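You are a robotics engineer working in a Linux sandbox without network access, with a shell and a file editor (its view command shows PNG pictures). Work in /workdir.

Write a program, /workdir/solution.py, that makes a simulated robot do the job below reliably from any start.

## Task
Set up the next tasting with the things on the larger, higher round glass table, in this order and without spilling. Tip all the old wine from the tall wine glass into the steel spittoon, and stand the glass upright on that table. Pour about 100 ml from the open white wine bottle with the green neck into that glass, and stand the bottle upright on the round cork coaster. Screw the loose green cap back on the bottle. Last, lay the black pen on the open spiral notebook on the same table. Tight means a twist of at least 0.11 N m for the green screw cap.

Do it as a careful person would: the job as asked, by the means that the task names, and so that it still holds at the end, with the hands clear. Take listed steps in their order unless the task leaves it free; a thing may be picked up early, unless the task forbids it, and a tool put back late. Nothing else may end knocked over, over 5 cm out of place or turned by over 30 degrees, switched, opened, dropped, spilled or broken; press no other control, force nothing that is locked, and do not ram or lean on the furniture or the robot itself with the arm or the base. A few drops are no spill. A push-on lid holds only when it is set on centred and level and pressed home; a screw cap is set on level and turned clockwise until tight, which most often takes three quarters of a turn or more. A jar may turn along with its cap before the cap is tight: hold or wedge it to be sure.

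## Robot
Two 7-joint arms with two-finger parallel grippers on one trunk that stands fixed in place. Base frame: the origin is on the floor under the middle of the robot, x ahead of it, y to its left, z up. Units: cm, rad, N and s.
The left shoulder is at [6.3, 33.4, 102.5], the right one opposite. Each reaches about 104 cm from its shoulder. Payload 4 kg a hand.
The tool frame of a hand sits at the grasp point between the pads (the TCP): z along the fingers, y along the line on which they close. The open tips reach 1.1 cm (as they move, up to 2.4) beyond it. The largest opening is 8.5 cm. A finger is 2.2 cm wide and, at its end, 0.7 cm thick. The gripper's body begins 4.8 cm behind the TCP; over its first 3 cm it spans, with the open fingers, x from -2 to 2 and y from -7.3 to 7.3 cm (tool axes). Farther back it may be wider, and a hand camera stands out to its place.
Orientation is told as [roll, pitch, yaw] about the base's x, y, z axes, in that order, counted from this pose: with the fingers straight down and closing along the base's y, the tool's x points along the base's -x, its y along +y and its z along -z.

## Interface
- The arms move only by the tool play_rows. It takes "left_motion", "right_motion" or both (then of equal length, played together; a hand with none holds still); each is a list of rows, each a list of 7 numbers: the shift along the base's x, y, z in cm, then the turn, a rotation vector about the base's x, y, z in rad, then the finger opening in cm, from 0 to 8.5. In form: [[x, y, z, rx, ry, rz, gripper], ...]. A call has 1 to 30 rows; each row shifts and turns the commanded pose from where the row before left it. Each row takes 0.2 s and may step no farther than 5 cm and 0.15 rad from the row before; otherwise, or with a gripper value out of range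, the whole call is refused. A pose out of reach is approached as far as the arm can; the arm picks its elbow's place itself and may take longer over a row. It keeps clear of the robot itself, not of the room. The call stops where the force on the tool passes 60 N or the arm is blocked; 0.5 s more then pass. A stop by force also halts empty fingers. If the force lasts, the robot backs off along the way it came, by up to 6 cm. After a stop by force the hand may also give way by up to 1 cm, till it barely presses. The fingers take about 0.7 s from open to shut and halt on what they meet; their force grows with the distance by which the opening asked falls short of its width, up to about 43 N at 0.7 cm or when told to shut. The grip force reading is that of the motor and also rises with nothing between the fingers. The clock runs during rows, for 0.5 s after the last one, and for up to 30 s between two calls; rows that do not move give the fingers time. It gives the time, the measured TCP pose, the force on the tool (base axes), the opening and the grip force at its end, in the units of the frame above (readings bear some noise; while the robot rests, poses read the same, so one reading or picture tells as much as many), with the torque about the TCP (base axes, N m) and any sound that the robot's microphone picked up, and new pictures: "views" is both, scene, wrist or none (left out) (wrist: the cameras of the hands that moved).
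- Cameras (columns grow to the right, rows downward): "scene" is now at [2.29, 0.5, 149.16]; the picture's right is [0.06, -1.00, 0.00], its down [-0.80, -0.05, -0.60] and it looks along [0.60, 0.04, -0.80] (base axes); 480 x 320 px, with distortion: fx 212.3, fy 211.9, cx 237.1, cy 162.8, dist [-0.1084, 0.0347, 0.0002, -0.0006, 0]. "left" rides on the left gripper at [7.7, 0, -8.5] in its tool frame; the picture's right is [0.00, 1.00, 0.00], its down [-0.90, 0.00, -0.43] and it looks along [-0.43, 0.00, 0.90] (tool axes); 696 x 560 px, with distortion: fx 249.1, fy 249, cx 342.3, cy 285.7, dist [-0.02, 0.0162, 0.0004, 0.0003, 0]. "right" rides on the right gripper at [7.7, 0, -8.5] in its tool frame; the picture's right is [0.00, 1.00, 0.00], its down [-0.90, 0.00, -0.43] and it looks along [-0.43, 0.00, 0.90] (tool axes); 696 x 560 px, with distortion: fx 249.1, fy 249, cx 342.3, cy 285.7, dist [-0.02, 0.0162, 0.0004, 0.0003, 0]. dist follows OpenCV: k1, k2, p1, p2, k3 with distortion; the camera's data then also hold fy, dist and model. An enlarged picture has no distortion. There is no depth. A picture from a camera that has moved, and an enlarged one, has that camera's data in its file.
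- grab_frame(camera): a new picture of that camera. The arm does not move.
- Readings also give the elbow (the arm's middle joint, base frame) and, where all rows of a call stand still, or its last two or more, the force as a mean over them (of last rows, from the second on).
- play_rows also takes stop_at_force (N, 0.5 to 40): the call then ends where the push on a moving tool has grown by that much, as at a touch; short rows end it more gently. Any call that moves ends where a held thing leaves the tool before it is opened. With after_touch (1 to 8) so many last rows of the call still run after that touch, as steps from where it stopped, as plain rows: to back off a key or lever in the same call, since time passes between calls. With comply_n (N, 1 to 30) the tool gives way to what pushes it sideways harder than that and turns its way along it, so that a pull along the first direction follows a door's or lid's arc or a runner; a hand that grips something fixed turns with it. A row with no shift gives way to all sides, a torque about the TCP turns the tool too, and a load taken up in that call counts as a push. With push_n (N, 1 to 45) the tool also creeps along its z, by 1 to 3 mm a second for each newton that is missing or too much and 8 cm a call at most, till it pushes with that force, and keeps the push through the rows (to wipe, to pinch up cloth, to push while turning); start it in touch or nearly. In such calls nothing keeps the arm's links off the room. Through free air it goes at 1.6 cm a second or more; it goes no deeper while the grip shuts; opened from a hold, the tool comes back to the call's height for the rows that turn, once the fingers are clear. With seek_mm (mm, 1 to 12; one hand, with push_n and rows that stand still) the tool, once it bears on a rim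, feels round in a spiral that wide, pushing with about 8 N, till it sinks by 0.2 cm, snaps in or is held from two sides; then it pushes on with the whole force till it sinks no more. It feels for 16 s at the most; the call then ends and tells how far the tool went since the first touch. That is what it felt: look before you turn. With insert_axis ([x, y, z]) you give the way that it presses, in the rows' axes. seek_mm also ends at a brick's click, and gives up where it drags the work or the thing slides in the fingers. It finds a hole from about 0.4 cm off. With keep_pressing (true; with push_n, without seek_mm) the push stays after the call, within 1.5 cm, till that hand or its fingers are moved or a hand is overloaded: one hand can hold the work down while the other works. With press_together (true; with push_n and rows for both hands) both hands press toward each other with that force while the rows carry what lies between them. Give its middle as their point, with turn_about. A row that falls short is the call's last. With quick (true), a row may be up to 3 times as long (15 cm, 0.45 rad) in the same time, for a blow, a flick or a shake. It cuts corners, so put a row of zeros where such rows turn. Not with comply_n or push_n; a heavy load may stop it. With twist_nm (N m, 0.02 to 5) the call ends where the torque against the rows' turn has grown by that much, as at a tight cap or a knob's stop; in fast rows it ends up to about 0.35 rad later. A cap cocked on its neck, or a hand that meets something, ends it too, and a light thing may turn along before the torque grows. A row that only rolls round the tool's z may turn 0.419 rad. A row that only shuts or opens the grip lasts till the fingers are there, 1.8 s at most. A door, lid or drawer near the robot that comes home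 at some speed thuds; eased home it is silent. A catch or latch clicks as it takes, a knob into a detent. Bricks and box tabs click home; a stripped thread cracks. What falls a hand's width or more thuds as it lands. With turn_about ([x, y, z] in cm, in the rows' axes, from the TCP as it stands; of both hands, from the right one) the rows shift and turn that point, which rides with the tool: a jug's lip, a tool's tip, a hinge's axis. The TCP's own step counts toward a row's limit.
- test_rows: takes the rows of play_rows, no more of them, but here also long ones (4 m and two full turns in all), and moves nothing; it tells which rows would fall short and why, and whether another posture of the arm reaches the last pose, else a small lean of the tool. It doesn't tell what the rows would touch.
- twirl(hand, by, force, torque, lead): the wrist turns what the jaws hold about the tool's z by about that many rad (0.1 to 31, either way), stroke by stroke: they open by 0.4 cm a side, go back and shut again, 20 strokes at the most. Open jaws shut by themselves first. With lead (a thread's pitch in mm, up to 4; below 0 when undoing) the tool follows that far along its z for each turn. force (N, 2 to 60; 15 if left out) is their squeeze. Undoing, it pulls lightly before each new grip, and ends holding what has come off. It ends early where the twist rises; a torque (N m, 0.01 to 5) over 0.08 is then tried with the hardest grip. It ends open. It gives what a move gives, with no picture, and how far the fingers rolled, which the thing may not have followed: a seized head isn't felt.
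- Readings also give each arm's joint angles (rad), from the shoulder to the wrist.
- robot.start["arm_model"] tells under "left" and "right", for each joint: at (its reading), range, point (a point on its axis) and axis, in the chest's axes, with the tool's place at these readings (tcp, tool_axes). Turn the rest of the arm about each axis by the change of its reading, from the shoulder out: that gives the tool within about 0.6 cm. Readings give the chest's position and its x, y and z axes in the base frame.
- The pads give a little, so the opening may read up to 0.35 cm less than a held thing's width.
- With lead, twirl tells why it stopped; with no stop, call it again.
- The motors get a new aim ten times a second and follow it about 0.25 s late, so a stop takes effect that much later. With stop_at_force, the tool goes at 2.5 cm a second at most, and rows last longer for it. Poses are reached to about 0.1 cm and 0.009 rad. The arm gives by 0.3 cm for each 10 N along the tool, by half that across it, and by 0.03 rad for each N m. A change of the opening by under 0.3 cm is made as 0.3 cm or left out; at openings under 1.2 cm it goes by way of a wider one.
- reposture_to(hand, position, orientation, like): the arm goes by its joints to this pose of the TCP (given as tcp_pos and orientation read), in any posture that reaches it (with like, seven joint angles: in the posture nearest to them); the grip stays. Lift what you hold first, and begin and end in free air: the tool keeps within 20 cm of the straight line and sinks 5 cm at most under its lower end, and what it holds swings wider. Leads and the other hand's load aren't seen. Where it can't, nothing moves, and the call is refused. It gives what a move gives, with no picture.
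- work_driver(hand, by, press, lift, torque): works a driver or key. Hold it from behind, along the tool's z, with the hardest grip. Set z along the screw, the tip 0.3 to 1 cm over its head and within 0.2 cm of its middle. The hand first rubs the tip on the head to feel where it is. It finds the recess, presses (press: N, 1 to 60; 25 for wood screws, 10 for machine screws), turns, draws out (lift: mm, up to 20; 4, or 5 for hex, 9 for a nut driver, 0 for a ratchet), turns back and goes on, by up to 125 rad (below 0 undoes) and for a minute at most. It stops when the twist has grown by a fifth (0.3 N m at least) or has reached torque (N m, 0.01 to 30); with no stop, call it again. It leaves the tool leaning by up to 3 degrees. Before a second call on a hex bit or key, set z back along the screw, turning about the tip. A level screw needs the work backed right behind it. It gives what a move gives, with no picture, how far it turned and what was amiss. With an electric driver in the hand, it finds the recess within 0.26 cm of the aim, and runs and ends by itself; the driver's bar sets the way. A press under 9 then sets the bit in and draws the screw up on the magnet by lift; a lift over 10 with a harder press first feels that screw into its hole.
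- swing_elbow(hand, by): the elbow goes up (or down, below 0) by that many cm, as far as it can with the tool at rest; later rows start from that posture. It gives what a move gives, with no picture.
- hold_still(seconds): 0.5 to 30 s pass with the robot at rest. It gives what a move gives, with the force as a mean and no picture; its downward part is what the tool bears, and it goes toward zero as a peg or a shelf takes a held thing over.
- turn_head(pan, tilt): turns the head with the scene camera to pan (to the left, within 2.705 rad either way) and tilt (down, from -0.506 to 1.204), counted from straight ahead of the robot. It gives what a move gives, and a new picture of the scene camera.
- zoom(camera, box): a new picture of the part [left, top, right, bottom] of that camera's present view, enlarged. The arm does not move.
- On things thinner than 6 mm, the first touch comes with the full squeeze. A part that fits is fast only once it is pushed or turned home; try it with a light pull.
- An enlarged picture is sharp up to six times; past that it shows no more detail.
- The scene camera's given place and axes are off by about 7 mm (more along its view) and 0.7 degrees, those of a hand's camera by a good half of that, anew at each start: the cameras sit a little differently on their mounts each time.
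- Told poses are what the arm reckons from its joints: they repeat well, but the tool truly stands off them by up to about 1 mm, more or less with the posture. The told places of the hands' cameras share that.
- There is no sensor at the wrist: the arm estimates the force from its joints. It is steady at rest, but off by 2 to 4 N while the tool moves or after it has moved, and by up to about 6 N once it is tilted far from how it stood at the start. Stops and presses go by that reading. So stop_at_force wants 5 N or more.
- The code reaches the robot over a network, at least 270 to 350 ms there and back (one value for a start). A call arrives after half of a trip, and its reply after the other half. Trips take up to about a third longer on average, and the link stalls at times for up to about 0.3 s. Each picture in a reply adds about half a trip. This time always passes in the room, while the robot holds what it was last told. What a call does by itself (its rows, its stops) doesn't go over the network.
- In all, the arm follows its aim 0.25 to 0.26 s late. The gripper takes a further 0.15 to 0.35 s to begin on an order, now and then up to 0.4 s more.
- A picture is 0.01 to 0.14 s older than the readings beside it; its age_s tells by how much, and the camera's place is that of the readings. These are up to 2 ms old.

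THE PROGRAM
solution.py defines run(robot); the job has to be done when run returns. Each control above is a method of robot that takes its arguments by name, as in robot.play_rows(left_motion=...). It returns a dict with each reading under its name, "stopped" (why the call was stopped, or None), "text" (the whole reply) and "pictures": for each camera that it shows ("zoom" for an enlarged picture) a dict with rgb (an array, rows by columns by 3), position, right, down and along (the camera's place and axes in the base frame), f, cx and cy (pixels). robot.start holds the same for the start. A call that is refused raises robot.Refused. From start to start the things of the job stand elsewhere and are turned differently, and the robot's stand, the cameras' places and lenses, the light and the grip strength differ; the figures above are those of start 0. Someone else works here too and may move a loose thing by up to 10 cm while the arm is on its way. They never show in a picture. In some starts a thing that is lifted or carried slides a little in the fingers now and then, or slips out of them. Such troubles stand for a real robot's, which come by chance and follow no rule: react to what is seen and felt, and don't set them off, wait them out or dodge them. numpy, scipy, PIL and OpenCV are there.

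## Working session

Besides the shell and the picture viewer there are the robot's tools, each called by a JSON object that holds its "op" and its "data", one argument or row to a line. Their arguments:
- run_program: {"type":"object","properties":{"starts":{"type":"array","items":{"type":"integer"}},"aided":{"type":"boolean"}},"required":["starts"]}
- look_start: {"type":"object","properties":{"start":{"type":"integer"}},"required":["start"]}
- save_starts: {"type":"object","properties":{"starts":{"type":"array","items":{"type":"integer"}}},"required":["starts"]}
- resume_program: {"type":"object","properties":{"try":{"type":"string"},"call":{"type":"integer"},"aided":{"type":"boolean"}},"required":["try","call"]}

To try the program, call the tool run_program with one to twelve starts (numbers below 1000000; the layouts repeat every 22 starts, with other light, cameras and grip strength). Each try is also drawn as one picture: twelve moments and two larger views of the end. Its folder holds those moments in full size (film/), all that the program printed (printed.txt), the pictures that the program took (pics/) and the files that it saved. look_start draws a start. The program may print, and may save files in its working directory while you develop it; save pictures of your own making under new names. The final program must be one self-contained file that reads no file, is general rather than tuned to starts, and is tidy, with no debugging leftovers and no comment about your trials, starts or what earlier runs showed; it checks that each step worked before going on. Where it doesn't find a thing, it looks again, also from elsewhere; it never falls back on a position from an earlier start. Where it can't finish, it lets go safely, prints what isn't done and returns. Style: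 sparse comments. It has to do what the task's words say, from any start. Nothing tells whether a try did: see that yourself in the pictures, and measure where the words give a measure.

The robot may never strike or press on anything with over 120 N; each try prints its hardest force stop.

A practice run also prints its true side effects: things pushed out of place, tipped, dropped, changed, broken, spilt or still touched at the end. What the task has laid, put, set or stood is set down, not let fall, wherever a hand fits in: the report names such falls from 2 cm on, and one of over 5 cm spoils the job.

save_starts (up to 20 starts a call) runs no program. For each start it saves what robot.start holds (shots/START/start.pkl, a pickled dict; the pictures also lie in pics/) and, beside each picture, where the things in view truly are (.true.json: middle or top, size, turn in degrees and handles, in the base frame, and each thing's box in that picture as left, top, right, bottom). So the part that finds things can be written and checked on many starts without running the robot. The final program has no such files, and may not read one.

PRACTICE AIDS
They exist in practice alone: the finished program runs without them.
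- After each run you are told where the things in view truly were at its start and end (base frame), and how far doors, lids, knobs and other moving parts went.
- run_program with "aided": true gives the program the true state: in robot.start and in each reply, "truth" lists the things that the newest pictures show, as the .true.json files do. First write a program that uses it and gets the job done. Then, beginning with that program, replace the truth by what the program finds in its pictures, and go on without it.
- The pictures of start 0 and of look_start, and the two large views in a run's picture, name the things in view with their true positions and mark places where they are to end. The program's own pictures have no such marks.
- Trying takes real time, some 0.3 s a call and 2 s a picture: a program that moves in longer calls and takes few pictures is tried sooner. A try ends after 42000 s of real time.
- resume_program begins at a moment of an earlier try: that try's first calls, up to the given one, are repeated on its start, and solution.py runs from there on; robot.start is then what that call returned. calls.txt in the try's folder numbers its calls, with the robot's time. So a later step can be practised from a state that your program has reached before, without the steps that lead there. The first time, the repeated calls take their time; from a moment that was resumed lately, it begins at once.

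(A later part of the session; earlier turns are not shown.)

```bash
cd /workdir && cat dev/src/10_head.py dev/src/20_arm.py
```

```text
"""Sets up a wine tasting: empty the glass, pour 100 ml, cap the bottle, lay down the pen.

Lengths are in cm, poses are 4 x 4 matrices in the base frame.
"""
from collections import namedtuple
from itertools import product

import cv2
import numpy as np
from scipy.spatial.transform import Rotation

HANDS = ('left', 'right')
CAMERAS = ('scene', *HANDS)
UP = np.array([0., 0., 1.])
TOOL_ZERO = np.diag([-1., 1., -1.])
OPEN, GIVE = 8.5, .03

TABLE_Z, TABLE_R = 66.0, 27.35
COASTER_R, COASTER_H = 5.0, 0.6
CAP_R, CAP_H = 1.58, 1.8
GLASS_H, FOOT_R, RIM_R = 22.9, 4.15, 2.8
BOTTLE_H, BOTTLE_R, NECK_R, MOUTH_R = 31.4, 3.65, 1.5, 1.35
SLEEVE = (26.5, 30.1)
SPITTOON_H, SPITTOON_R, SPITTOON_FOOT_R = 20.8, 6.15, 5.4
PEN_LENGTH, PEN_R = 14.0, 0.55
BOOK_SIZE, PAGE_H = (31.0, 21.0), 0.8

# Upright things as stacked cylinders: radius, bottom, top.
SHAPES = {
    'glass': [(FOOT_R, 0, .5), (.7, .5, 9.5), (2.4, 9.5, 10.7), (4.3, 10.7, 15), (3.9, 15, 19), (3.4, 19, GLASS_H)],
    'bottle': [(BOTTLE_R, 0, 22.5), (3.1, 22.5, 24), (2.2, 24, 25.3), (1.6, 25.3, BOTTLE_H + .3)],
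    'spittoon': [(r, 3.5 * i, 3.5 * (i + 1)) for i, r in enumerate((5.75, 6, 6.15, 6.25, 6.35, 6.35))],
    'cap': [(CAP_R, 0, CAP_H)],
    'coaster': [(COASTER_R, 0, COASTER_H)],
}
# Inside of the wine glass: height, radius.
BOWL = np.array([(9.6, 0), (9.75, .7), (10.5, 1.9), (11.3, 3.2), (11.9, 3.85), (12.6, 4.15), (13.2, 4.17),
                 (14, 4.1), (GLASS_H, 2.7)])
LEVELS = np.arange(BOWL[0, 0], 15, .02)
RADII = np.interp(LEVELS, *BOWL.T)
VOLUMES = np.cumsum(np.pi * RADII ** 2 * .02)
# Cylinders to keep out of (x, y, radius, bottom, top): the robot's stand, and the furniture round the table.
STAND = [(0, 0, 8, 0, 160), (-983.5, 0, 1000, 0, 74.5)]
FURNITURE = [(-6, 52, 5.5, 0, 87), (7, 53, 5, 0, 73), (1038, 0, 1000, 0, 115), (0, -1075, 1000, 0, 95)]
# How far a camera's given place (cm) and axes (rad) may be off, and how sharply a thing's edges are defined.
MOUNT_ERROR = {name: share * np.array([.4, .4, .7, .009, .009, .009]) for name, share in (('scene', 1), ('left', .6), ('right', .6))}
EDGE_ERROR = {'table': .08, 'spittoon': .12, 'glass': .07, 'notebook': .2}
# How far a fit may shift (cm) and turn (rad) the things that do not just slide about.
FREEDOM = {'spittoon': (3, 3, .5, .1, .1, 0), 'pen': (3, 3, 0, 0, 0, .3), 'notebook': (3, 3, 0, 0, 0, .3)}
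# The same in the fingers (tool frame), then first guesses: slides along the thing, and pivots (degrees) in the jaws.
PLAY = {'bottle': ((1.5, .2, .5, 0, .1, .02), (0, -2.5, -5), (0, -12, 12)),
        'glass': ((1, .15, .4, 0, .08, .02), (0, -1.5, 2.5), (0, -12, 12)),
        'cap': ((.5, .5, .2, 0, 0, 0), (0,), (0,))}
# The share of a thing's outline that must show as edges for it to count as seen.
SUPPORT = {'spittoon': .45, 'bottle': .5, 'coaster': .5, 'notebook': .5, 'glass': .33, 'cap': .45, 'pen': .3}
# Places to look from, beside the table's middle: ahead, outward, up, and the camera's side.
VANTAGES = [(-9, 21, 45, 50), (3, 14, 43, 10), (-20, 16, 43, 110)]
# The opening with which the fingers come to a thing, and the one that they read when they hold it.
GRASPS = {'glass': (4.5, .6), 'bottle': (OPEN, 7.15), 'cap': (5.2, 3.15), 'pen': (2.6, 1.05), 'spittoon': (3., .7)}
GLASS_GRASP, BOTTLE_GRASP, CAP_GRASP = 6.3, 12., 2.7
HOVER, BACK_OFF = 3.5, 9.
# How far out from the shoulder an arm holds the bottle without sagging.
BOTTLE_REACH = 76.
# Pouring: ml wanted and by how much less will do, the bottle's range of tilt, and how long the wine runs on (s).
MEASURE, SHORTFALL = 100., 11.
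FIRST_TILT, LAST_TILT, POUR_LAG = 72., 97., 1.
TABLE_COLOUR = np.array([135., 168., 180.])


class Trouble(Exception):
    """A step went wrong in a way that another attempt may mend."""


class GiveUp(Exception):
    """The job cannot be finished."""


# ---------------------------------------------------------------- geometry

def unit(v):
    v = np.asarray(v, float)
    return v / np.linalg.norm(v, axis=-1, keepdims=True)


def heading(degrees):
    a = np.radians(degrees)
    return np.stack([np.cos(a), np.sin(a), 0 * a], -1)


def bearing(v):
    return float(np.degrees(np.arctan2(v[1], v[0])))


def at(xy, z):
    return np.array([xy[0], xy[1], z], float)


def apart(a, b):
    return float(np.hypot(a[0] - b[0], a[1] - b[1]))


def turn(axis, degrees):
    return Rotation.from_rotvec(unit(axis) * np.radians(degrees)).as_matrix()


def pose(position, axes=np.eye(3)):
    m = np.eye(4)
    m[:3, :3], m[:3, 3] = axes, position
    return m


def shifted(m, by):
    return pose(m[:3, 3] + by, m[:3, :3])


def rolled(m, degrees):
    return m @ pose((0, 0, 0), turn(UP, degrees))


def carry(m, points):
    return np.asarray(points) @ m[:3, :3].T + m[:3, 3]


def axes_along(z, x):
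    z = unit(z)
    x = unit(x - z * (x @ z))
    return np.column_stack([x, np.cross(z, x), z])


def level_hand(yaw):
    """Fingers level and pointing along yaw, camera on top."""
    return axes_along(heading(yaw), UP)


def hanging_hand(yaw):
    """Fingers down, camera on the side of yaw."""
    return axes_along(-UP, heading(yaw))


def euler(axes):
    m = axes @ TOOL_ZERO
    yaw = np.arctan2(m[1, 0], m[0, 0])
    m = turn(UP, -np.degrees(yaw)) @ m
    return [float(np.arctan2(-m[1, 2], m[1, 1])), float(np.arctan2(-m[2, 0], m[0, 0])), float(yaw)]


def difference(a, b):
    return b[:3, 3] - a[:3, 3], Rotation.from_matrix(b[:3, :3] @ a[:3, :3].T).as_rotvec()


def trace(keys, step=2.0, swing=0.12):
    """Evenly spaced poses along straight legs between the key poses."""
    out = [keys[0][None]]
    for a, b in zip(keys, keys[1:]):
        shift, spin = difference(a, b)
        n = int(np.ceil(max(np.linalg.norm(shift) / step, np.linalg.norm(spin) / swing, 1)))
        t = np.arange(1, n + 1)[:, None] / n
        leg = np.tile(a, (n, 1, 1))
        leg[:, :3, 3] += t * shift
        leg[:, :3, :3] = Rotation.from_rotvec(t * spin).as_matrix() @ a[:3, :3]
        out.append(leg)
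    return np.concatenate(out)


def eased(steps):
    """Shares of a way that is so many full steps long, with shorter steps at both ends."""
    n = max(1, int(np.ceil(steps)) + (2 if steps > 1 else 0))
    speed = np.minimum(3, np.minimum(np.arange(1, n + 1), np.arange(n, 0, -1)))
    return np.cumsum(speed) / speed.sum()


def fingertip(gap):
    return 2.42 - 1.32 * (gap / OPEN) ** 2.7


def hand_balls(gap):
    """Gripper, cameras and wrist as balls (x, y, z, radius) in the tool frame."""
    tip, y, bend = fingertip(gap), gap / 2, .67 - .8 * gap / OPEN
    pivot = np.array([y + 2.7, tip - 5.1])
    knuckle = np.array([3.06 + 3.18 * np.cos(bend), -8.3 + 3.18 * np.sin(bend)])
    balls = [(0, 0, -10, 3.9), (0, 0, -13.5, 4.1), (0, 0, -17, 4.3), (0, 0, -21, 4.3), (0, 0, -25, 4.5),
             (0, 0, -30, 5.4), (8.2, 0, -9.6, 2.9), (5, 0, -11, 1.6), (6.3, 0, -16.3, 2.1)]
    for s in (-1, 1):
        balls += [(x, s * (y + .35), tip - z, .5) for x in (-.65, .65) for z in (.5, 1.6)]
        balls += [(0, s * (y + .9), tip - 3.1, 1.15), (0, s * 1.6, -7.6, 2.3), (6.3, s * 2.9, -16.3, 2)]
        balls += [(x, s * (y + .8), tip - 5, 1.1) for x in (-.9, .9)]
        balls += [(0, s * p[0], p[1], 1.35) for p in (pivot, (pivot + knuckle) / 2, knuckle)]
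    return np.array(balls, float)


def shape_balls(name):
    """A thing as balls in its own frame, whose origin is the middle of its foot."""
    def ring(r, z, size, n):
        return [(*(r * heading(a))[:2], z, size) for a in np.arange(n) * 360 / n]
    if name == 'glass':
        balls = ring(FOOT_R - .3, .3, .4, 14) + ring(RIM_R - .3, GLASS_H - .4, .45, 12) + ring(2.8, 12.7, 1.55, 10)
        balls += [(0, 0, 14.5, 4.1), (0, 0, 17, 3.7), (0, 0, 19.5, 3.3), (0, 0, 10.5, 1.3)]
    elif name == 'bottle':
        balls = ring(2.7, .9, 1, 8) + [(0, 0, z, 3.7) for z in np.arange(3.6, 22, 2.2)]
        balls += [(0, 0, 24, 2.1)] + [(0, 0, z, 1.55) for z in (26, 27.3, 28.6, 29.9)] + ring(.9, 31, .5, 6)
    elif name == 'spittoon':
        balls = ring(4.5, 1, 1.1, 12) + ring(5.4, 19.9, 1.1, 14) + [(0, 0, z, 5.8 + z / 26) for z in (6, 9, 12, 14.5)]
    elif name == 'pen':
        balls = [(x, 0, PEN_R, .7) for x in np.linspace(-6.5, 6.5, 10)]
    else:
        balls = [(0, 0, CAP_H / 2, CAP_R)]
    return np.array(balls, float)


def place_balls(poses, balls):
    centres = np.einsum('...ij,bj->...bi', poses[..., :3, :3], balls[:, :3]) + poses[..., None, :3, 3]
    return np.concatenate([centres, np.broadcast_to(balls[:, 3:], centres.shape[:-1] + (1,))], -1)


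def lowest(m, balls):
    placed = place_balls(m, balls)
    return float((placed[:, 2] - placed[:, 3]).min())


def to_cylinders(balls, cylinders):
    """Least gap between the balls on the last axis but one and upright cylinders."""
    if not len(cylinders):
        return np.full(balls.shape[:-2], 99.)
    x, y, z, size = (balls[..., i, None].astype(np.float32) for i in range(4))
    cx, cy, r, bottom, top = np.asarray(cylinders, np.float32).T
    out, over = np.sqrt((x - cx) ** 2 + (y - cy) ** 2) - r, np.maximum(bottom - z, z - top)
    outside = np.sqrt(np.maximum(out, 0) ** 2 + np.maximum(over, 0) ** 2)
    return (outside + np.minimum(np.maximum(out, over), 0) - size).min((-1, -2))


def to_balls(balls, others):
    a, b = balls[..., :3], others[:, :3]
    squares = (a * a).sum(-1)[..., None] + (b * b).sum(-1) - 2 * a @ b.T
    return (np.sqrt(np.maximum(squares, 0)) - balls[..., 3:] - others[:, 3]).min((-1, -2))


class Linkage:
    """An arm's kinematics, for many postures at once."""

    def __init__(self, model, chest):
        self.zero = np.array(model['at'])
        self.low, self.high = np.array(model['range']).T
        self.points, self.axes = carry(chest, model['point']), unit(model['axis']) @ chest[:3, :3].T
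        self.tool = chest @ pose(model['tcp'], Rotation.from_matrix(np.transpose(model['tool_axes'])).as_matrix())
        self.cross = np.array([np.cross(np.eye(3), a) for a in self.axes])

    def forward(self, q):
        """Tool poses, and a point on each joint's axis with that axis."""
        d = (q - self.zero)[..., None, None]
        turns = np.eye(3) + np.sin(d) * self.cross + (1 - np.cos(d)) * (self.cross @ self.cross)
        rot, shift = np.tile(np.eye(3), (len(q), 1, 1)), np.zeros((len(q), 3))
        points, axes = np.empty((len(q), 7, 3)), np.empty((len(q), 7, 3))
        for i in range(7):
            points[:, i], axes[:, i] = rot @ self.points[i] + shift, rot @ self.axes[i]
            rot = rot @ turns[:, i]
            shift = points[:, i] - rot @ self.points[i]
        tool = np.tile(np.eye(4), (len(q), 1, 1))
        tool[:, :3, :3], tool[:, :3, 3] = rot @ self.tool[:3, :3], rot @ self.tool[:3, 3] + shift
        return tool, points, axes

    def approach(self, q, goals):
        """One least-motion step toward the goals, as the arm takes it; also the error before it, in m and rad."""
        tool, points, axes = self.forward(q)
        jac = np.concatenate([np.cross(axes, tool[:, None, :3, 3] - points) / 100, axes], 2)
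        spin = Rotation.from_matrix(goals[:, :3, :3] @ tool[:, :3, :3].transpose(0, 2, 1)).as_rotvec()
        error = np.concatenate([(goals[:, :3, 3] - tool[:, :3, 3]) / 100, spin], 1)
        free = np.ones_like(q)
        for _ in range(2):
            part = jac * free[..., None]
            dq = (part @ np.linalg.solve(part.transpose(0, 2, 1) @ part + 2e-5 * np.eye(6), error[..., None]))[..., 0]
            stuck = (q <= self.low) & (dq < 0) | (q >= self.high) & (dq > 0)
            if not stuck.any():
                break
            free[stuck] = 0
        dq *= np.minimum(1, .3 / np.abs(dq).max(1, keepdims=True).clip(1e-9))
        return np.clip(q + dq, self.low, self.high), np.linalg.norm(error, axis=1)

    def follow(self, q, paths):
        """Postures along each path, and the error left at each pose."""
        n = max(len(p) for p in paths)
        goals = np.array([p[np.minimum(np.arange(n), len(p) - 1)] for p in paths])
        q = np.tile(q, (len(paths), 1))
        postures, errors = np.empty((len(paths), n, 7)), np.empty((len(paths), n))
        for k in range(n):
            for _ in range(3):
                q, errors[:, k] = self.approach(q, goals[:, k])
            postures[:, k] = q
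        return postures, errors

    def spare_reach(self, poses):
        """How much farther from the shoulder the wrist could be at each of the tool's poses."""
        shoulder, elbow, wrist = self.points[1::2]
        wrists = poses[:, :3] @ np.linalg.solve(self.tool, np.append(wrist, 1))
        return np.linalg.norm(elbow - shoulder) + np.linalg.norm(wrist - elbow) - np.linalg.norm(wrists - shoulder, axis=1)

    def lever(self, poses):
        return np.linalg.norm(poses[..., :2, 3] - self.points[1, :2], axis=-1)

    def limb_balls(self, q):
        points = self.forward(q)[1]
        shoulder, elbow, wrist = points[:, 1], points[:, 3], points[:, 5]
        centres = [shoulder + t * (elbow - shoulder) for t in np.linspace(0, 1, 7)]
        centres += [elbow + t * (wrist - elbow) for t in np.linspace(.2, .8, 4)]
        centres = np.stack(centres, 1)
        return np.concatenate([centres, np.full(centres.shape[:2] + (1,), 5.4)], 2)
# ---------------------------------------------------------------- arms

# Postures high above the table's side, alike for both arms, and one on the way between them.
HANGING = np.array([0, .3, 0, 1.35, 0, 1.49, 0])
LEVEL = np.array([-.8, .55, 0, 2.3, 1.7, -1.55, 0])
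BETWEEN = np.array([-.4, .2, 0, 1.75, .85, -.05, 0])

# A stretch of motion: key poses, finger gap, balls of what is held (tool frame), and things that it may touch.
Leg = namedtuple('Leg', 'keys gap load skip', defaults=(None, ()))
Option = namedtuple('Option', 'legs cost tag', defaults=(0., None))


class Link:
    """The robot, with its latest readings."""

    def __init__(self, robot):
        self.robot, self.readings = robot, robot.start

    def __call__(self, control, **arguments):
        try:
            reply = getattr(self.robot, control)(**arguments)
        except self.robot.Refused as refusal:
            raise Trouble(f'{control} was refused: {refusal}') from refusal
        if 'left_tcp_pos' in reply:
            self.readings = reply
        return reply

    def now(self):
        return float(self.readings['time_s'])


class Arm:
    def __init__(self, link, name):
        start = link.robot.start
        self.link, self.name = link, name
        self.side = 1 if name == 'left' else -1
        self.linkage = Linkage(start['arm_model'][name], pose(start['chest position'], np.transpose(start['chest axes'])))
        self.aim, self.gap = self.pose, OPEN
        self.held, self.grip, self.width, self.burden = None, None, 0., 0.

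    def reading(self, key):
        return np.array(self.link.readings[f'{self.name}_{key}'])

    @property
    def pose(self):
        return pose(self.reading('tcp_pos'), Rotation.from_euler('xyz', self.reading('orientation')).as_matrix() @ TOOL_ZERO)

    @property
< truncated lines 354-369 >
...@property
    def span(self):
        return self.width if self.held else self.gap

    @property
    def load(self):
        return place_balls(self.grip, shape_balls(self.held)) if self.held else None

    def balls(self, without=None):
        parts = [place_balls(self.pose, hand_balls(min(self.opening, OPEN))), self.linkage.limb_balls(self.joints[None])[0]]
        return np.vstack(parts + ([place_balls(self.pose, self.load)] if self.held not in (None, without) else []))

    def holding(self, place):
        """The tool pose that brings the held thing to that place."""
        return place @ np.linalg.inv(self.grip)

    def rows(self, poses):
        return [[float(v) for v in np.concatenate(difference(a, b))] + [float(self.gap)]
                for a, b in zip([self.aim, *poses], poses)]

    def play(self, poses, **options):
        """One row for each pose. Returns whether a force or twist stop that was asked for ended it."""
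        for i in range(0, len(poses), 30):
            part = poses[i:i + 30]
            stopped = self.link('play_rows', **{f'{self.name}_motion': self.rows(part)}, **options)['stopped']
            self.aim = part[-1]
            if 'push_n' in options:
                self.aim = self.pose @ pose(options['push_n'] * GIVE * UP)
            elif self.astray() and not stopped:
                self.wait(.7)
                stopped = 'it fell short' if self.astray() else None
            if stopped:
                self.aim = self.pose
                if 'as was asked' in stopped:
                    return True
                raise Trouble(f'the {self.name} arm did not get there: {stopped}')
        return False

    def astray(self):
        shift, spin = difference(self.pose, self.aim)
        return np.linalg.norm(shift) > (1.6 if self.held == 'bottle' else .9) or np.linalg.norm(spin) > .07

    def move(self, *keys, step=3.5, swing=.12):
        """Straight legs through the key poses, each eased in and out."""
        poses = []
        for a, b in zip([self.aim, *keys], keys):
            shift, spin = difference(a, b)
            length = max(np.linalg.norm(shift) / step, np.linalg.norm(spin) / swing)
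            if length < 1e-3:
                continue
            leg = [pose(a[:3, 3] + t * shift, Rotation.from_rotvec(t * spin).as_matrix() @ a[:3, :3]) for t in eased(length)]
            if len(poses) + len(leg) > 30:
                self.play(poses)
                poses = []
            poses += leg
        self.play(poses)

    def travel(self, keys):
        """Moves through the key poses; with the bottle slowly, so as to stop at once if it slides down onto something."""
        if self.held != 'bottle':
            return self.move(*keys)
        path, stops = list(trace([self.aim, *keys], 2, .08)[1:]), 0
        self.check_weight()
        while self.play(path, stop_at_force=6):
            self.check_weight()
            passed = np.argmin([np.linalg.norm(np.concatenate(difference(self.aim, p)) * np.repeat([1, 25], 3)) for p in path])
            path, stops = path[passed + 1:] or path[-1:], stops + 1
            if stops > 8:
                raise Trouble(f'something is in the way of the {self.held}')
        self.check_weight()

    def check_weight(self):
        if self.weight < self.burden - 6.5:
            self.move(shifted(self.aim, HOVER * UP), step=1)
            self.burden = self.weight
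            raise Trouble(f'the weight of the {self.held} was no longer on the hand')

    def feel(self, depths, force):
        """Creeps down through the depths until it touches something; returns whether it did."""
        return self.play([shifted(self.aim, -depth * UP) for depth in depths], stop_at_force=force)

    def fingers(self, gap):
        self.gap = gap
        self.link('play_rows', **{f'{self.name}_motion': self.rows([self.aim])})
        return self.opening

    def wait(self, seconds):
        self.link('hold_still', seconds=seconds)

    def can_play(self, keys):
        keys = keys if len(keys) <= 30 else [keys[int(i)] for i in np.linspace(0, len(keys) - 1, 30)]
        try:
            return 'every row is in reach' in self.link('test_rows', **{f'{self.name}_motion': self.rows(keys)})['text']
        except Trouble:
            return True

    def posture_pose(self, q):
        return self.linkage.forward(q[None])[0][0]

    def posture_for(self, goal, seed):
        postures, errors = self.linkage.follow(seed, [trace([self.posture_pose(seed), goal, goal])])
        return postures[0, -1] if errors[0, -1] < .004 else None

    def take_posture(self, q):
        goal = self.posture_pose(q)
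        reply = self.link('reposture_to', hand=self.name, position=goal[:3, 3].tolist(), orientation=euler(goal[:3, :3]),
                          like=q.tolist())
        self.aim = self.pose
        if reply['stopped']:
            raise Trouble(f'the {self.name} arm was stopped: {reply["stopped"]}')


class Planner:
    """Picks motions that keep clear of everything and that the joints can follow."""

    def __init__(self, arms, scene):
        self.arms, self.scene = arms, scene
        self.random = np.random.default_rng(0)

    def partner(self, arm):
        return self.arms[HANDS[arm.name == 'left']]

    def other_arm(self, arm, skip):
        return np.array([[0, 0, -99., 0]]) if 'arm' in skip else self.partner(arm).balls()

    def gauge(self, arm, gap, load=None, skip=()):
        """A function that gives the clearance of the hand and its load at many poses."""
        hand, other = hand_balls(gap), self.other_arm(arm, skip)
        tall = np.vstack([self.scene.cylinders(skip), self.scene.room(), (6, 33, 6, 0, 108), (6, -33, 6, 0, 108)])
        flat = self.scene.flat_cylinders(skip)
        balls = hand if load is None else np.vstack([hand, load])
        low = len(hand) if 'table' in skip else len(balls)

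        def clearance(poses):
            placed = place_balls(poses, balls)
            gaps = np.minimum(to_cylinders(placed, tall), to_cylinders(placed[:, :low], flat) + .5)
            near = other[to_balls(other[:, None], place_balls(poses[::3], np.array([[0, 0, -12, 26.]]))[:, 0]) < 6]
            return np.minimum(gaps, to_balls(placed, near) - 2) if len(near) else gaps
        return clearance

    @staticmethod
    def crowding(gaps):
        return float((np.maximum(0, 3 - gaps) ** 2).sum() + 6 * max(0, 2 - gaps.min()) ** 2)

    def strain(self, arm, paths, skip=(), lead_in=None, seed=None):
        """What each path costs the joints; infinite where they cannot follow it or a limb hits something."""
        postures, errors = arm.linkage.follow(arm.joints if seed is None else seed, paths)
        solid = np.vstack([self.scene.cylinders(), self.scene.room(), self.scene.flat_cylinders()[:1]])
        other, costs = self.other_arm(arm, skip), []
        for i, path in enumerate(paths):
            part = slice(lead_in[i] if lead_in else 0, len(path))
            q = postures[i, part]
            limbs = arm.linkage.limb_balls(q[::2])
            gap = min(to_cylinders(limbs, solid).min(), to_balls(limbs, other).min() - 2)
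            margin = np.minimum(q - arm.linkage.low, arm.linkage.high - q)
            margin[:, 3] = np.minimum(margin[:, 3] + .1, q[:, 3] - .25)
            margin = np.minimum(margin.min(1), np.abs(q[:, 5]))
            bad = errors[i, part].max() > .004 or gap < .5
            costs.append(np.inf if bad else 400 * max(0, .25 - margin.min()) ** 2 + 2 * max(0, 4 - gap) ** 2)
        return np.array(costs)

    def rank(self, arm, options, enough=6, seed=None):
        """The options that can be done, coming from the present posture or from the seed; best first."""
        gauges, rated, start = {}, [], arm.aim if seed is None else arm.posture_pose(seed)
        for option in options:
            cost, paths = option.cost, []
            for leg in option.legs:
                key = (leg.gap, id(leg.load), leg.skip)
                if key not in gauges:
                    gauges[key] = self.gauge(arm, *leg[1:])
                paths.append(trace(leg.keys, 1.5))
                gaps = gauges[key](paths[-1])
                cost += self.crowding(gaps) if gaps.min() >= .25 else np.inf
                if cost == np.inf:
                    break
            else:
                rated.append((cost, option, np.concatenate(paths)))
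        rated.sort(key=lambda r: r[0])
        ranked = []
        for i in range(0, len(rated), 40):
            batch = rated[i:i + 40]
            if len(ranked) >= enough and batch[0][0] > ranked[enough - 1].cost:
                break
            leads = [trace([start, path[0]], 3, .2) for _, _, path in batch]
            strains = self.strain(arm, [np.concatenate([lead, r[2]]) for lead, r in zip(leads, batch)],
                                  batch[0][1].legs[0].skip, [len(lead) for lead in leads], seed)
            ranked += [r[1]._replace(cost=r[0] + s) for r, s in zip(batch, strains) if s < np.inf]
            ranked.sort(key=lambda o: o.cost)
        return ranked[:enough]

    def detour(self, arm, goal):
        """Random points on a way to the goal, and the share of the turn that is done at each."""
        rnd = self.random
        a, b = arm.aim[:3, 3], goal[:3, 3]
        cruise = max(a[2], b[2]) + rnd.choice([0, rnd.uniform(0, 8), rnd.uniform(0, 40)])
        spread = rnd.choice([0, 3, 8])
        first, last = (at(p[:2] + rnd.normal(0, spread, 2), cruise if rnd.random() < .7 else rnd.uniform(p[2], cruise))
                       for p in (a, b))
        middle = at((first + last)[:2] / 2 + rnd.normal(0, rnd.choice([0, 6, 14]), 2), max(first[2], last[2]))
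        aside = a + rnd.choice([0, 3, 6]) * heading(rnd.uniform(0, 360)) + rnd.uniform(0, 1.5) * UP
        inward = rnd.choice([0, rnd.uniform(0, 20)]) * unit(at(arm.linkage.points[1] - middle, 0))
        return np.array([aside, first + inward / 2, middle + inward, last + inward / 2]), np.array([0, 0, rnd.choice([0, .5, .5, 1]), 1])

    def routes(self, arm, goal):
        """Ways to the goal that keep clear of everything, best first."""
        start = arm.aim
        clearance = self.gauge(arm, arm.span, arm.load)

        def room(poses):
            strength = BOTTLE_REACH + 3 - arm.linkage.lever(poses) if arm.held == 'bottle' else np.inf
            return np.minimum(np.minimum(clearance(poses), arm.linkage.spare_reach(poses)), strength)
        ends = room(np.array([start, goal])) - .15
        if arm.linkage.spare_reach(goal[None])[0] < 0:
            return
        spin = difference(start, goal)[1]
        floor = (-np.inf, -np.inf, min(start[2, 3], goal[2, 3]) if arm.held else -np.inf)

        def rate(points, shares):
            keys = [start] + [pose(np.maximum(p, floor), Rotation.from_rotvec(s * spin).as_matrix() @ start[:3, :3])
                              for p, s in zip(points, shares)] + [goal]
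            path = trace(keys)
            gaps, steps = room(path), np.arange(len(path))
            least = np.minimum(1.5, np.minimum(ends[0] + .15 * steps, ends[1] + .15 * steps[::-1]))
            return self.crowding(gaps) + len(path) / 2 + 1e4 * (gaps < least).any(), points, shares, keys[1:], gaps.min()

        found = [rate([], [])]
        if found[0][4] > 3:
            yield [found[0][3]]
        found += [rate(*self.detour(arm, goal)) for _ in range(120)]
        for spread in (4, 2, 1):
            found.sort(key=lambda f: f[0])
            found += [rate(f[1] + self.random.normal(0, spread, (4, 3)) * (self.random.random((4, 1)) < .5), f[2])
                      for f in found[:6] if len(f[1]) for _ in range(7)]
        found = sorted((f for f in found if f[0] < 1e4), key=lambda f: f[0])
        for i in range(0, len(found), 30):
            yield [f[3] for f in found[i:i + 30]]

    def go(self, arm, goal, then=()):
        """Moves to the goal so that the key poses in `then` can follow. Returns False, unmoved, if it finds no way."""
        for ways in self.routes(arm, goal):
            strains = self.strain(arm, [trace([arm.aim, *keys, *then]) for keys in ways])
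            for i in np.argsort(strains + .3 * np.arange(len(ways)))[:2]:
                if strains[i] < np.inf and arm.can_play([*ways[i], *then]):
                    arm.travel(ways[i])
                    return True
        return False

    def begin(self, arm, options, what, rest=None):
        """Moves to the beginning of the best option, and returns that option.

        With a rest posture, it makes room with the other hand and comes by way of that posture if need be.
        """
        remedies = [lambda: None]
        if rest is not None:
            remedies = [lambda: self.ready(arm, rest), lambda: self.retreat(self.partner(arm)), lambda: self.park(arm, rest)]
        for remedy in remedies:
            remedy()
            for option in self.rank(arm, options):
                keys = [key for leg in option.legs for key in leg.keys]
                if self.go(arm, keys[0], keys[1:]):
                    return option
        raise Trouble(f'there is no clear way to {what}')

    def glide(self, arm, posture):
        """Takes the tool the way that it goes when the joints turn evenly. Returns False, unmoved, if that is not clear."""
        poses = arm.linkage.forward(np.linspace(arm.joints, posture, 300))[0]
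        turns = Rotation.from_matrix(poses[1:, :3, :3] @ poses[:-1, :3, :3].transpose(0, 2, 1)).magnitude()
        length = np.cumsum(np.maximum(np.linalg.norm(np.diff(poses[:, :3, 3], axis=0), axis=1) / 3.8, turns / .12))
        path = poses[1:][np.searchsorted(length, eased(length[-1]) * length[-1] - 1e-9)]
        gaps = self.gauge(arm, arm.span, arm.load)(path)
        if (gaps < np.minimum(3, gaps[0] - .1)).any() or self.strain(arm, [path])[0] == np.inf:
            return False
        arm.play(path)
        return True

    def retreat(self, arm):
        """Takes the hand to the place of its rest posture, after rising first if things are in the way."""
        here, there = arm.aim, arm.posture_pose(arm.rest)
        if max(np.linalg.norm(d) for d in difference(here, there)) < .1 or self.glide(arm, arm.rest):
            return
        for above in (pose(at(p[:2, 3], there[2, 3] + 4), here[:3, :3]) for p in (here, there)):
            if self.go(arm, above) and self.glide(arm, arm.rest):
                return
        if not self.go(arm, there) and arm.aim[2, 3] < there[2, 3]:
            raise Trouble(f'there is no clear way back for the {arm.name} hand')

    def park(self, arm, rest):
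        """Takes the arm, elbow and all, to a rest posture."""
        self.retreat(arm)
        if arm.rest is not rest:
            arm.take_posture(BETWEEN)
        if np.abs(arm.joints - rest).max() > .2:
            arm.take_posture(rest)

    def ready(self, arm, rest):
        """Bends the wrist the way that it is bent in that rest posture."""
        if arm.rest is not rest:
            self.park(arm, rest)
```

```bash
cd /workdir && sed -n 45,68p dev/src/20_arm.py; cat dev/src/30_view.py dev/src/35_fit.py
```

```text
    def pose(self):
        return pose(self.reading('tcp_pos'), Rotation.from_euler('xyz', self.reading('orientation')).as_matrix() @ TOOL_ZERO)

    @property
    def joints(self):
        return self.reading('joint angles')

    @property
    def rest(self):
        return LEVEL if self.joints[5] < 0 else HANGING

    @property
    def opening(self):
        return float(self.reading('finger_gap'))

    @property
    def weight(self):
        return -float(self.reading('contact_force')[2])

    @property
    def span(self):
        return self.width if self.held else self.gap

    @property
# ---------------------------------------------------------------- pictures

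def hidden(eye, points, balls, cylinders):
    """Which points one of the balls or cylinders hides from the eye."""
    rays = (points.reshape(-1, 3) - eye).astype(np.float32)
    length = np.linalg.norm(rays, axis=1)
    covered = np.zeros(len(rays), bool)
    offsets, size = balls[:, :3] - eye, balls[:, 3] + .25
    distance = np.linalg.norm(offsets, axis=1)
    for offset, d, r in zip(offsets.astype(np.float32), distance, size):
        if d > r + .5:
            covered |= (rays @ offset > length * np.sqrt(d * d - r * r)) & (length > d - r)
    rise = np.where(np.abs(rays[:, 2]) < 1e-4, 1e-4, rays[:, 2])
    flat = (rays[:, :2] ** 2).sum(1) + 1e-6
    for x, y, r, bottom, top in cylinders:
        offset = (np.array([x, y]) - eye[:2]).astype(np.float32)
        ends = (bottom - eye[2]) / rise, (top - eye[2]) / rise
        enter, leave = np.maximum(np.minimum(*ends), 0), np.minimum(np.maximum(*ends), 1)
        t = np.clip(rays[:, :2] @ offset / flat, enter, leave)
        covered |= (enter < leave) & (((rays[:, :2] * t[:, None] - offset) ** 2).sum(1) < (r + .3) ** 2)
    return covered.reshape(points.shape[:-1])


class View:
    """A picture with its camera. `mount` is that camera's error: a shift and a turn in its own axes."""

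    def __init__(self, picture, camera, mount, blockers):
        self.camera, self.mount, self.blockers = camera, mount, blockers
        self.rgb = picture['rgb'].astype(np.float32)
        self.told_position = np.array(picture['position'], float)
        self.told_axes = Rotation.from_matrix([picture['right'], picture['down'], picture['along']]).as_matrix()
        self.focal = np.array([picture['f'], picture.get('fy', picture['f'])])
        self.centre = np.array([picture['cx'], picture['cy']])
        self.dist = np.array(picture.get('dist', np.zeros(5)))
        self.table_colour = None
        self.blurred = {}

    @property
    def position(self):
        return self.told_position + self.mount[:3] @ self.told_axes

    def project(self, points, mount=None):
        mount = self.mount if mount is None else mount
        local = ((points - self.told_position) @ self.told_axes.T - mount[:3]) @ Rotation.from_rotvec(mount[3:]).as_matrix()
        xy = np.clip(local[..., :2] / np.maximum(local[..., 2:], 1e-3), -3, 3)
        if self.dist.any():
            x, y = xy[..., 0], xy[..., 1]
            (k1, k2, p1, p2, _), r = self.dist, x * x + y * y
            xy = xy * (1 + k1 * r + k2 * r * r)[..., None]
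            xy += np.stack([2 * p1 * x * y + p2 * (r + 2 * x * x), p1 * (r + 2 * y * y) + 2 * p2 * x * y], -1)
        return xy * self.focal + self.centre

    def pixel_size(self, point):
        return float(np.linalg.norm(point - self.position) / self.focal[0])

    def sample(self, points, blur=0.):
        """The colours at a two-dimensional array of points, blurred over so many cm, and which are in the picture."""
        sigma = round(max(.6, blur / self.pixel_size(points.reshape(-1, 3).mean(0))), 1)
        if sigma not in self.blurred:
            self.blurred[sigma] = cv2.GaussianBlur(self.rgb, (0, 0), sigma)
        uv = self.project(points).astype(np.float32)
        inside = ((uv > 1) & (uv < np.array(self.rgb.shape[1::-1]) - 2)).all(-1)
        return cv2.remap(self.blurred[sigma], uv, None, cv2.INTER_LINEAR, borderMode=cv2.BORDER_REPLICATE), inside

    def tint(self, colours):
        """Log colours relative to the table top's."""
        return np.log(colours + 12) - np.log(self.table_colour + 12)

    def hidden(self, points, cylinders=()):
        return hidden(self.position, points, self.blockers, cylinders)


class Cameras:
    def __init__(self, link, arms):
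        self.link, self.arms = link, arms
        self.mounts = {name: np.zeros(6) for name in CAMERAS}
        self.wide = {name: self.view(link.robot.start['pictures'][name], name) for name in self.mounts}
        self.start_poses = {name: arm.pose for name, arm in arms.items()}

    def view(self, picture, camera, subject=None):
        return View(picture, camera, self.mounts[camera], np.vstack([arm.balls(subject) for arm in self.arms.values()]))

    def on_tool(self, camera):
        """The pose of a hand's camera in its tool frame."""
        view = self.wide[camera]
        return np.linalg.inv(self.start_poses[camera]) @ pose(view.told_position, view.told_axes.T)

    def motion(self, camera):
        """How a camera has moved since the start."""
        return self.arms[camera].pose @ np.linalg.inv(self.start_poses[camera]) if camera in HANDS else np.eye(4)

    def eye(self, camera):
        return carry(self.motion(camera), self.wide[camera].position)

    def in_sight(self, camera, points, cylinders, subject=None):
        wide = self.wide[camera]
        uv = wide.project(carry(np.linalg.inv(self.motion(camera)), points))
        blockers = np.vstack([arm.balls(subject) for arm in self.arms.values()])
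        return ((uv > 0) & (uv < wide.rgb.shape[1::-1])).all(1) & ~hidden(self.eye(camera), points, blockers, cylinders)

    def look(self, camera, points, subject=None):
        """A picture enlarged on the points, or None if they are outside the camera's field."""
        wide, points = self.wide[camera], carry(np.linalg.inv(self.motion(camera)), points)
        size = np.array(wide.rgb.shape[1::-1])
        uv = wide.project(points)
        low, high = np.clip(uv.min(0), 0, size), np.clip(uv.max(0), 0, size)
        if (high - low).min() < 3:
            return None
        half = size / 2 * np.clip(((high - low) / size).max(), 1 / 6, 1)
        middle = np.clip((low + high) / 2, half, size - half)
        box = [int(round(v)) for v in (*(middle - half), *(middle + half))]
        if half[0] > .42 * size[0]:
            return self.view(self.link('grab_frame', camera=camera)['pictures'][camera], camera, subject)
        return self.view(self.link('zoom', camera=camera, box=box)['pictures']['zoom'], camera, subject)


def around(xy, radius, bottom, top):
    """Points on a cylinder, to aim a camera at."""
    rim = radius * heading(np.arange(0, 360, 30))
    return np.vstack([at(xy, bottom) + rim, at(xy, top) + rim])
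# ---------------------------------------------------------------- finding things

# What marks a thing out, as a function of its tint; each is about 1 on the thing and 0 or less on the table.
def green(t):
    return (t[..., 1] - np.maximum(t[..., 0], t[..., 2])) / .3


def orange(t):
    return np.minimum((t[..., 0] - t[..., 2]) / .7, (t[..., 0] - t[..., 1]) / .35)


def yellow(t):
    return (t[..., 1] - t[..., 2]) / .15


def bright(t):
    return t[..., :2].mean(-1) / .2


def dark(t):
    return -t.mean(-1) / 1.2


def black(t):
    return np.clip(dark(t) * 2.5 - 1.9, 0, 1)


def thin(t):
    return cv2.morphologyEx(dark(t), cv2.MORPH_TOPHAT, cv2.getStructuringElement(cv2.MORPH_ELLIPSE, (9, 9))) * 2.5


def outline(name, eye):
    """A thing's edges as seen from eye, in its own frame. Each part: its mark, points, outward directions, tangents."""
    def ring(mark, r, z, n, side=0):
        """A level circle, or only its near (1) or far (-1) part, where it bounds a wall."""
        out = heading(np.arange(n) * 360 / n)
        out = out[side * (out @ eye - r) >= 0]
        return mark, r * out + z * UP, out - side * UP / 2, np.cross(UP, out)

    def walls(mark, r0, z0, r1, z1, n):
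        r, z = np.tile(np.linspace((r0, z0), (r1, z1), n), (2, 1)).T
        slope = (r1 - r0) / (z1 - z0)
        cosine = (r - slope * (z - eye[2])) / np.hypot(*eye[:2])
        out = heading(bearing(eye) + np.repeat([-1, 1], n) * np.degrees(np.arccos(cosine.clip(-1, 1))))
        keep = abs(cosine) < .9
        return mark, (r[:, None] * out + z[:, None] * UP)[keep], out[keep], (slope * out + UP)[keep]

    def line(mark, a, b, out, n):
        return mark, np.linspace(a, b, n), np.tile(out, (n, 1)), np.tile(b - a, (n, 1))

    if name == 'table':
        return [ring(bright, TABLE_R, 0, 90, -1), ring(bright, TABLE_R, -.4, 90, 1)]
    if name == 'coaster':
        return [ring(orange, COASTER_R - .04, COASTER_H, 40)]
    if name == 'cap':
        return [ring(green, CAP_R - .06, CAP_H - .05, 20, -1), ring(green, CAP_R - .06, 0, 20, 1), walls(green, CAP_R, .3, CAP_R, CAP_H - .3, 4)]
    if name == 'bottle' and np.hypot(*eye[:2]) < 11 and eye[2] > BOTTLE_H:
        return [ring(green, NECK_R, SLEEVE[0], 60, 1), ring(lambda t: -green(t), MOUTH_R, SLEEVE[1], 60, 1)]
    if name == 'bottle':
        return [ring(green, NECK_R, SLEEVE[0], 24, 1), walls(green, NECK_R, SLEEVE[0] + .4, NECK_R, SLEEVE[1] - .4, 12),
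                walls(None, BOTTLE_R, 2, BOTTLE_R, 19, 10)]
    if name == 'spittoon':
        return [ring(black, 5.92, SPITTOON_H, 48, -1), ring(black, 5.98, SPITTOON_H + .1, 48, 1), ring(None, SPITTOON_FOOT_R, 0, 30, 1),
                walls(None, 5.53, 1, 6.09, 7.5, 8), walls(None, 6.14, 8.5, 6.28, 19, 8)]
    if name == 'glass':
        return [ring(None, FOOT_R, .15, 36), ring(None, RIM_R - .04, GLASS_H, 20), ring(None, 4.2, 12.35, 24, 1),
                walls(None, 4.11, 14, 2.85, GLASS_H - .6, 12), walls(None, .32, 2.5, .32, 7.5, 8)]
    if name == 'pen':
        side, half = unit(np.cross([1, 0, 0], eye - PEN_R * UP)), np.array([.35 * PEN_LENGTH, 0, 0])
        return [line(dark, PEN_R * (UP + s * side) - half, PEN_R * (UP + s * side) + half, s * side, 14) for s in (-1, 1)]
    corners = np.array([(x * BOOK_SIZE[0] / 2, y * BOOK_SIZE[1] / 2, PAGE_H) for x, y in ((1, 1), (-1, 1), (-1, -1), (1, -1))])
    return [line(bright, .95 * a + .05 * b, .05 * a + .95 * b, (a + b) * (1, 1, 0), 14) for a, b in zip(corners, np.roll(corners, -1, 0))]


class Sighting:
    """How strong an edge one view shows at each offset across a thing's outline."""

    def __init__(self, view, name, place, reach, cylinders):
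        self.view, self.name = view, name
        marks, *parts = zip(*outline(name, carry(np.linalg.inv(place), view.position)))
        part = np.repeat(np.arange(len(marks)), [len(p) for p in parts[0]])
        points, outward, tangents = (np.vstack(p) @ place[:3, :3].T for p in parts)
        points += place[:3, 3]
        normals = unit(np.cross(tangents, points - view.position))
        normals *= np.sign((normals * outward).sum(1, keepdims=True))
        self.pixel = view.pixel_size(points.mean(0))
        self.step = max(self.pixel / 2, .02)
        n = int(np.ceil(reach / self.step))
        self.offsets = np.arange(-n, n + 1) * self.step
        colours, inside = view.sample(points[:, None] + normals[:, None] * (np.arange(-n - 4, n + 5) * self.step)[:, None])
        strength = np.linalg.norm(colours[:, 2:-6] - colours[:, 6:-2], axis=-1) / np.linalg.norm(view.table_colour) / .03
        for i, mark in enumerate(marks):
            if mark:
                marked = mark(view.tint(colours[part == i]))
                strength[part == i] *= np.clip((marked[:, :-8] - marked[:, 8:]) * 4 - .6, 0, 1) / 2
        seen = inside[:, n + 4] & ~view.hidden(points, cylinders)
        self.points, self.normals, self.strength = points[seen], normals[seen], (strength * inside[:, 4:-4])[seen]
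        self.part = part[seen]

    def edges(self):
        """The offset of the best edge at each point, and whether there is one."""
        rows = np.arange(len(self.points))
        k = (np.sqrt(self.strength) * (1 - .5 * (self.offsets / self.offsets[-1]) ** 2)).argmax(1).clip(1, len(self.offsets) - 2)
        before, peak, after = (self.strength[rows, k + i] for i in (-1, 0, 1))
        fine = (before - after) / np.minimum(before - 2 * peak + after, -1e-6) / 2
        return self.offsets[k] + fine.clip(-1, 1) * self.step, (peak > 1) & (abs(fine) < 1)

    def agreement(self, shifts):
        """How much edge lies on the outline after each of the shifts."""
        k = np.rint((shifts @ self.normals.T - self.offsets[0]) / self.step).astype(int).clip(0, len(self.offsets) - 1)
        return (self.strength / (1 + self.strength))[np.arange(len(self.points)), k].sum(1)


def adjust(sightings, places, priors, mounts=None, frame=None):
    """One robust least-squares step that moves the places, and the cameras' mounts if given, onto the edges seen.

    priors gives for each thing its expected place and how far it may be off: three shifts and three turns,
    in that frame if one is given.
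    """
    frames = {name: pose(places[name][:3, 3]) if frame is None else frame for name in priors}
    keys = [*priors, *(mounts or ())]
    column = {key: slice(6 * i, 6 * i + 6) for i, key in enumerate(keys)}
    spread, known = np.zeros(6 * len(keys)), np.zeros(6 * len(keys))
    for name, (expected, freedom) in priors.items():
        back = np.linalg.inv(frames[name]) @ expected @ np.linalg.inv(places[name]) @ frames[name]
        spread[column[name]], known[column[name]] = freedom, np.concatenate(difference(np.eye(4), back))
    for name, mount in (mounts or {}).items():
        spread[column[name]], known[column[name]] = MOUNT_ERROR[name], -mount
    blocks, offsets = [], []
    for s in sightings:
        offset, found = s.edges()
        points, normals = s.points[found], s.normals[found]
        block = np.zeros((len(points), len(spread)))
        axes, origin = frames[s.name][:3, :3], frames[s.name][:3, 3]
        block[:, column[s.name]] = np.hstack([normals @ axes, np.cross(points - origin, normals) @ axes])
        if mounts:
            axes = s.view.told_axes.T
            block[:, column[s.view.camera]] = -np.hstack([normals @ axes, np.cross(points - s.view.position, normals) @ axes])
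        noise = np.hypot(EDGE_ERROR.get(s.name, .04), s.pixel / 2)
        blocks.append(block * spread / noise)
        offsets.append(offset[found] / noise)
    a, b = np.vstack(blocks), np.concatenate(offsets)
    prior = known / np.maximum(spread, 1e-9) * (spread > 0)
    step = np.zeros(len(spread))
    for softness in (8, 4, 2, 1.5, 1, 1, 1):
        weights = .3 / (1 + ((b - a @ step) / softness) ** 2)
        step = np.linalg.solve((a.T * weights) @ a + np.eye(len(step)), (a.T * weights) @ b + prior)
    step *= spread
    for name in priors:
        shift, spin = np.split(step[column[name]], 2)
        places[name] = frames[name] @ pose(shift, Rotation.from_rotvec(spin).as_matrix()) @ np.linalg.inv(frames[name]) @ places[name]
    for name, mount in (mounts or {}).items():
        mount += step[column[name]]


class Chart:
    """A square map of a level plane, on which the views vote for where a thing is."""

    def __init__(self, centre, half, z, cell=.4):
        self.cell, steps = cell, np.arange(-half, half, cell)
        self.points = np.stack(np.broadcast_arrays(centre[0] + steps[:, None], centre[1] + steps, z), -1)
        self.radius = np.hypot(steps[:, None], steps)

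    def stencil(self, half, yaw=0.):
        """Coordinates along and across yaw, for a kernel."""
        n = int(half / self.cell)
        x, y = np.mgrid[-n:n + 1, -n:n + 1] * self.cell
        c, s, _ = heading(yaw)
        return c * x + s * y, c * y - s * x

    def layers(self, views, cylinders):
        for view in views:
            colours, inside = view.sample(self.points, self.cell / 2)
            if inside.any():
                yield view.tint(colours), inside & ~view.hidden(self.points, cylinders)

    def evidence(self, views, mark, cylinders=()):
        """From -1 to 1 for each view that sees a cell, summed; and the number of those views."""
        votes, count = np.zeros((2, *self.radius.shape))
        for tint, seen in self.layers(views, cylinders):
            votes += seen * np.clip(2 * mark(tint) - 1, -1, 1)
            count += seen
        return votes, count

    @staticmethod
    def mean(votes, kernel):
        return cv2.filter2D(votes, -1, kernel / kernel.sum(), borderType=cv2.BORDER_CONSTANT)

    def blob(self, votes, inner, outer):
        return self.mean(votes, inner) - self.mean(votes, outer & ~inner) / 2

    def disc(self, votes, radius, margin):
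        r = np.hypot(*self.stencil(radius + margin))
        return self.blob(votes, r < radius, r < radius + margin)

    def circle(self, views, radius, cylinders, contrast):
        """How well edges of any kind line up on a circle round each cell."""
        x, y = self.stencil(radius + 1)
        band = np.exp(-((np.hypot(x, y) - radius) / self.cell / 1.2) ** 2)
        kernel = band / band.sum() * np.exp(-2j * np.arctan2(y, x))
        field = np.zeros(self.radius.shape, complex)
        for tint, seen in self.layers(views, cylinders):
            dx, dy = np.gradient(tint, axis=(0, 1))
            squared = ((dx + 1j * dy) ** 2).sum(-1)
            field += seen * squared / (abs(squared) + contrast ** 2)
        return cv2.filter2D(field.real.copy(), -1, kernel.real.copy()) - cv2.filter2D(field.imag.copy(), -1, kernel.imag.copy())

    def peaks(self, scores, yaws=(0,), count=3):
        """The best places on a stack of score maps, one map for each yaw."""
        best, found = np.max(scores, 0), []
        for _ in range(count):
            cell = np.unravel_index(best.argmax(), best.shape)
            found.append(pose(at(self.points[cell], TABLE_Z), turn(UP, yaws[np.argmax([s[cell] for s in scores])])))
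            best = np.where(np.linalg.norm(self.points - self.points[cell], axis=-1) < 2, -np.inf, best)
        return found
```

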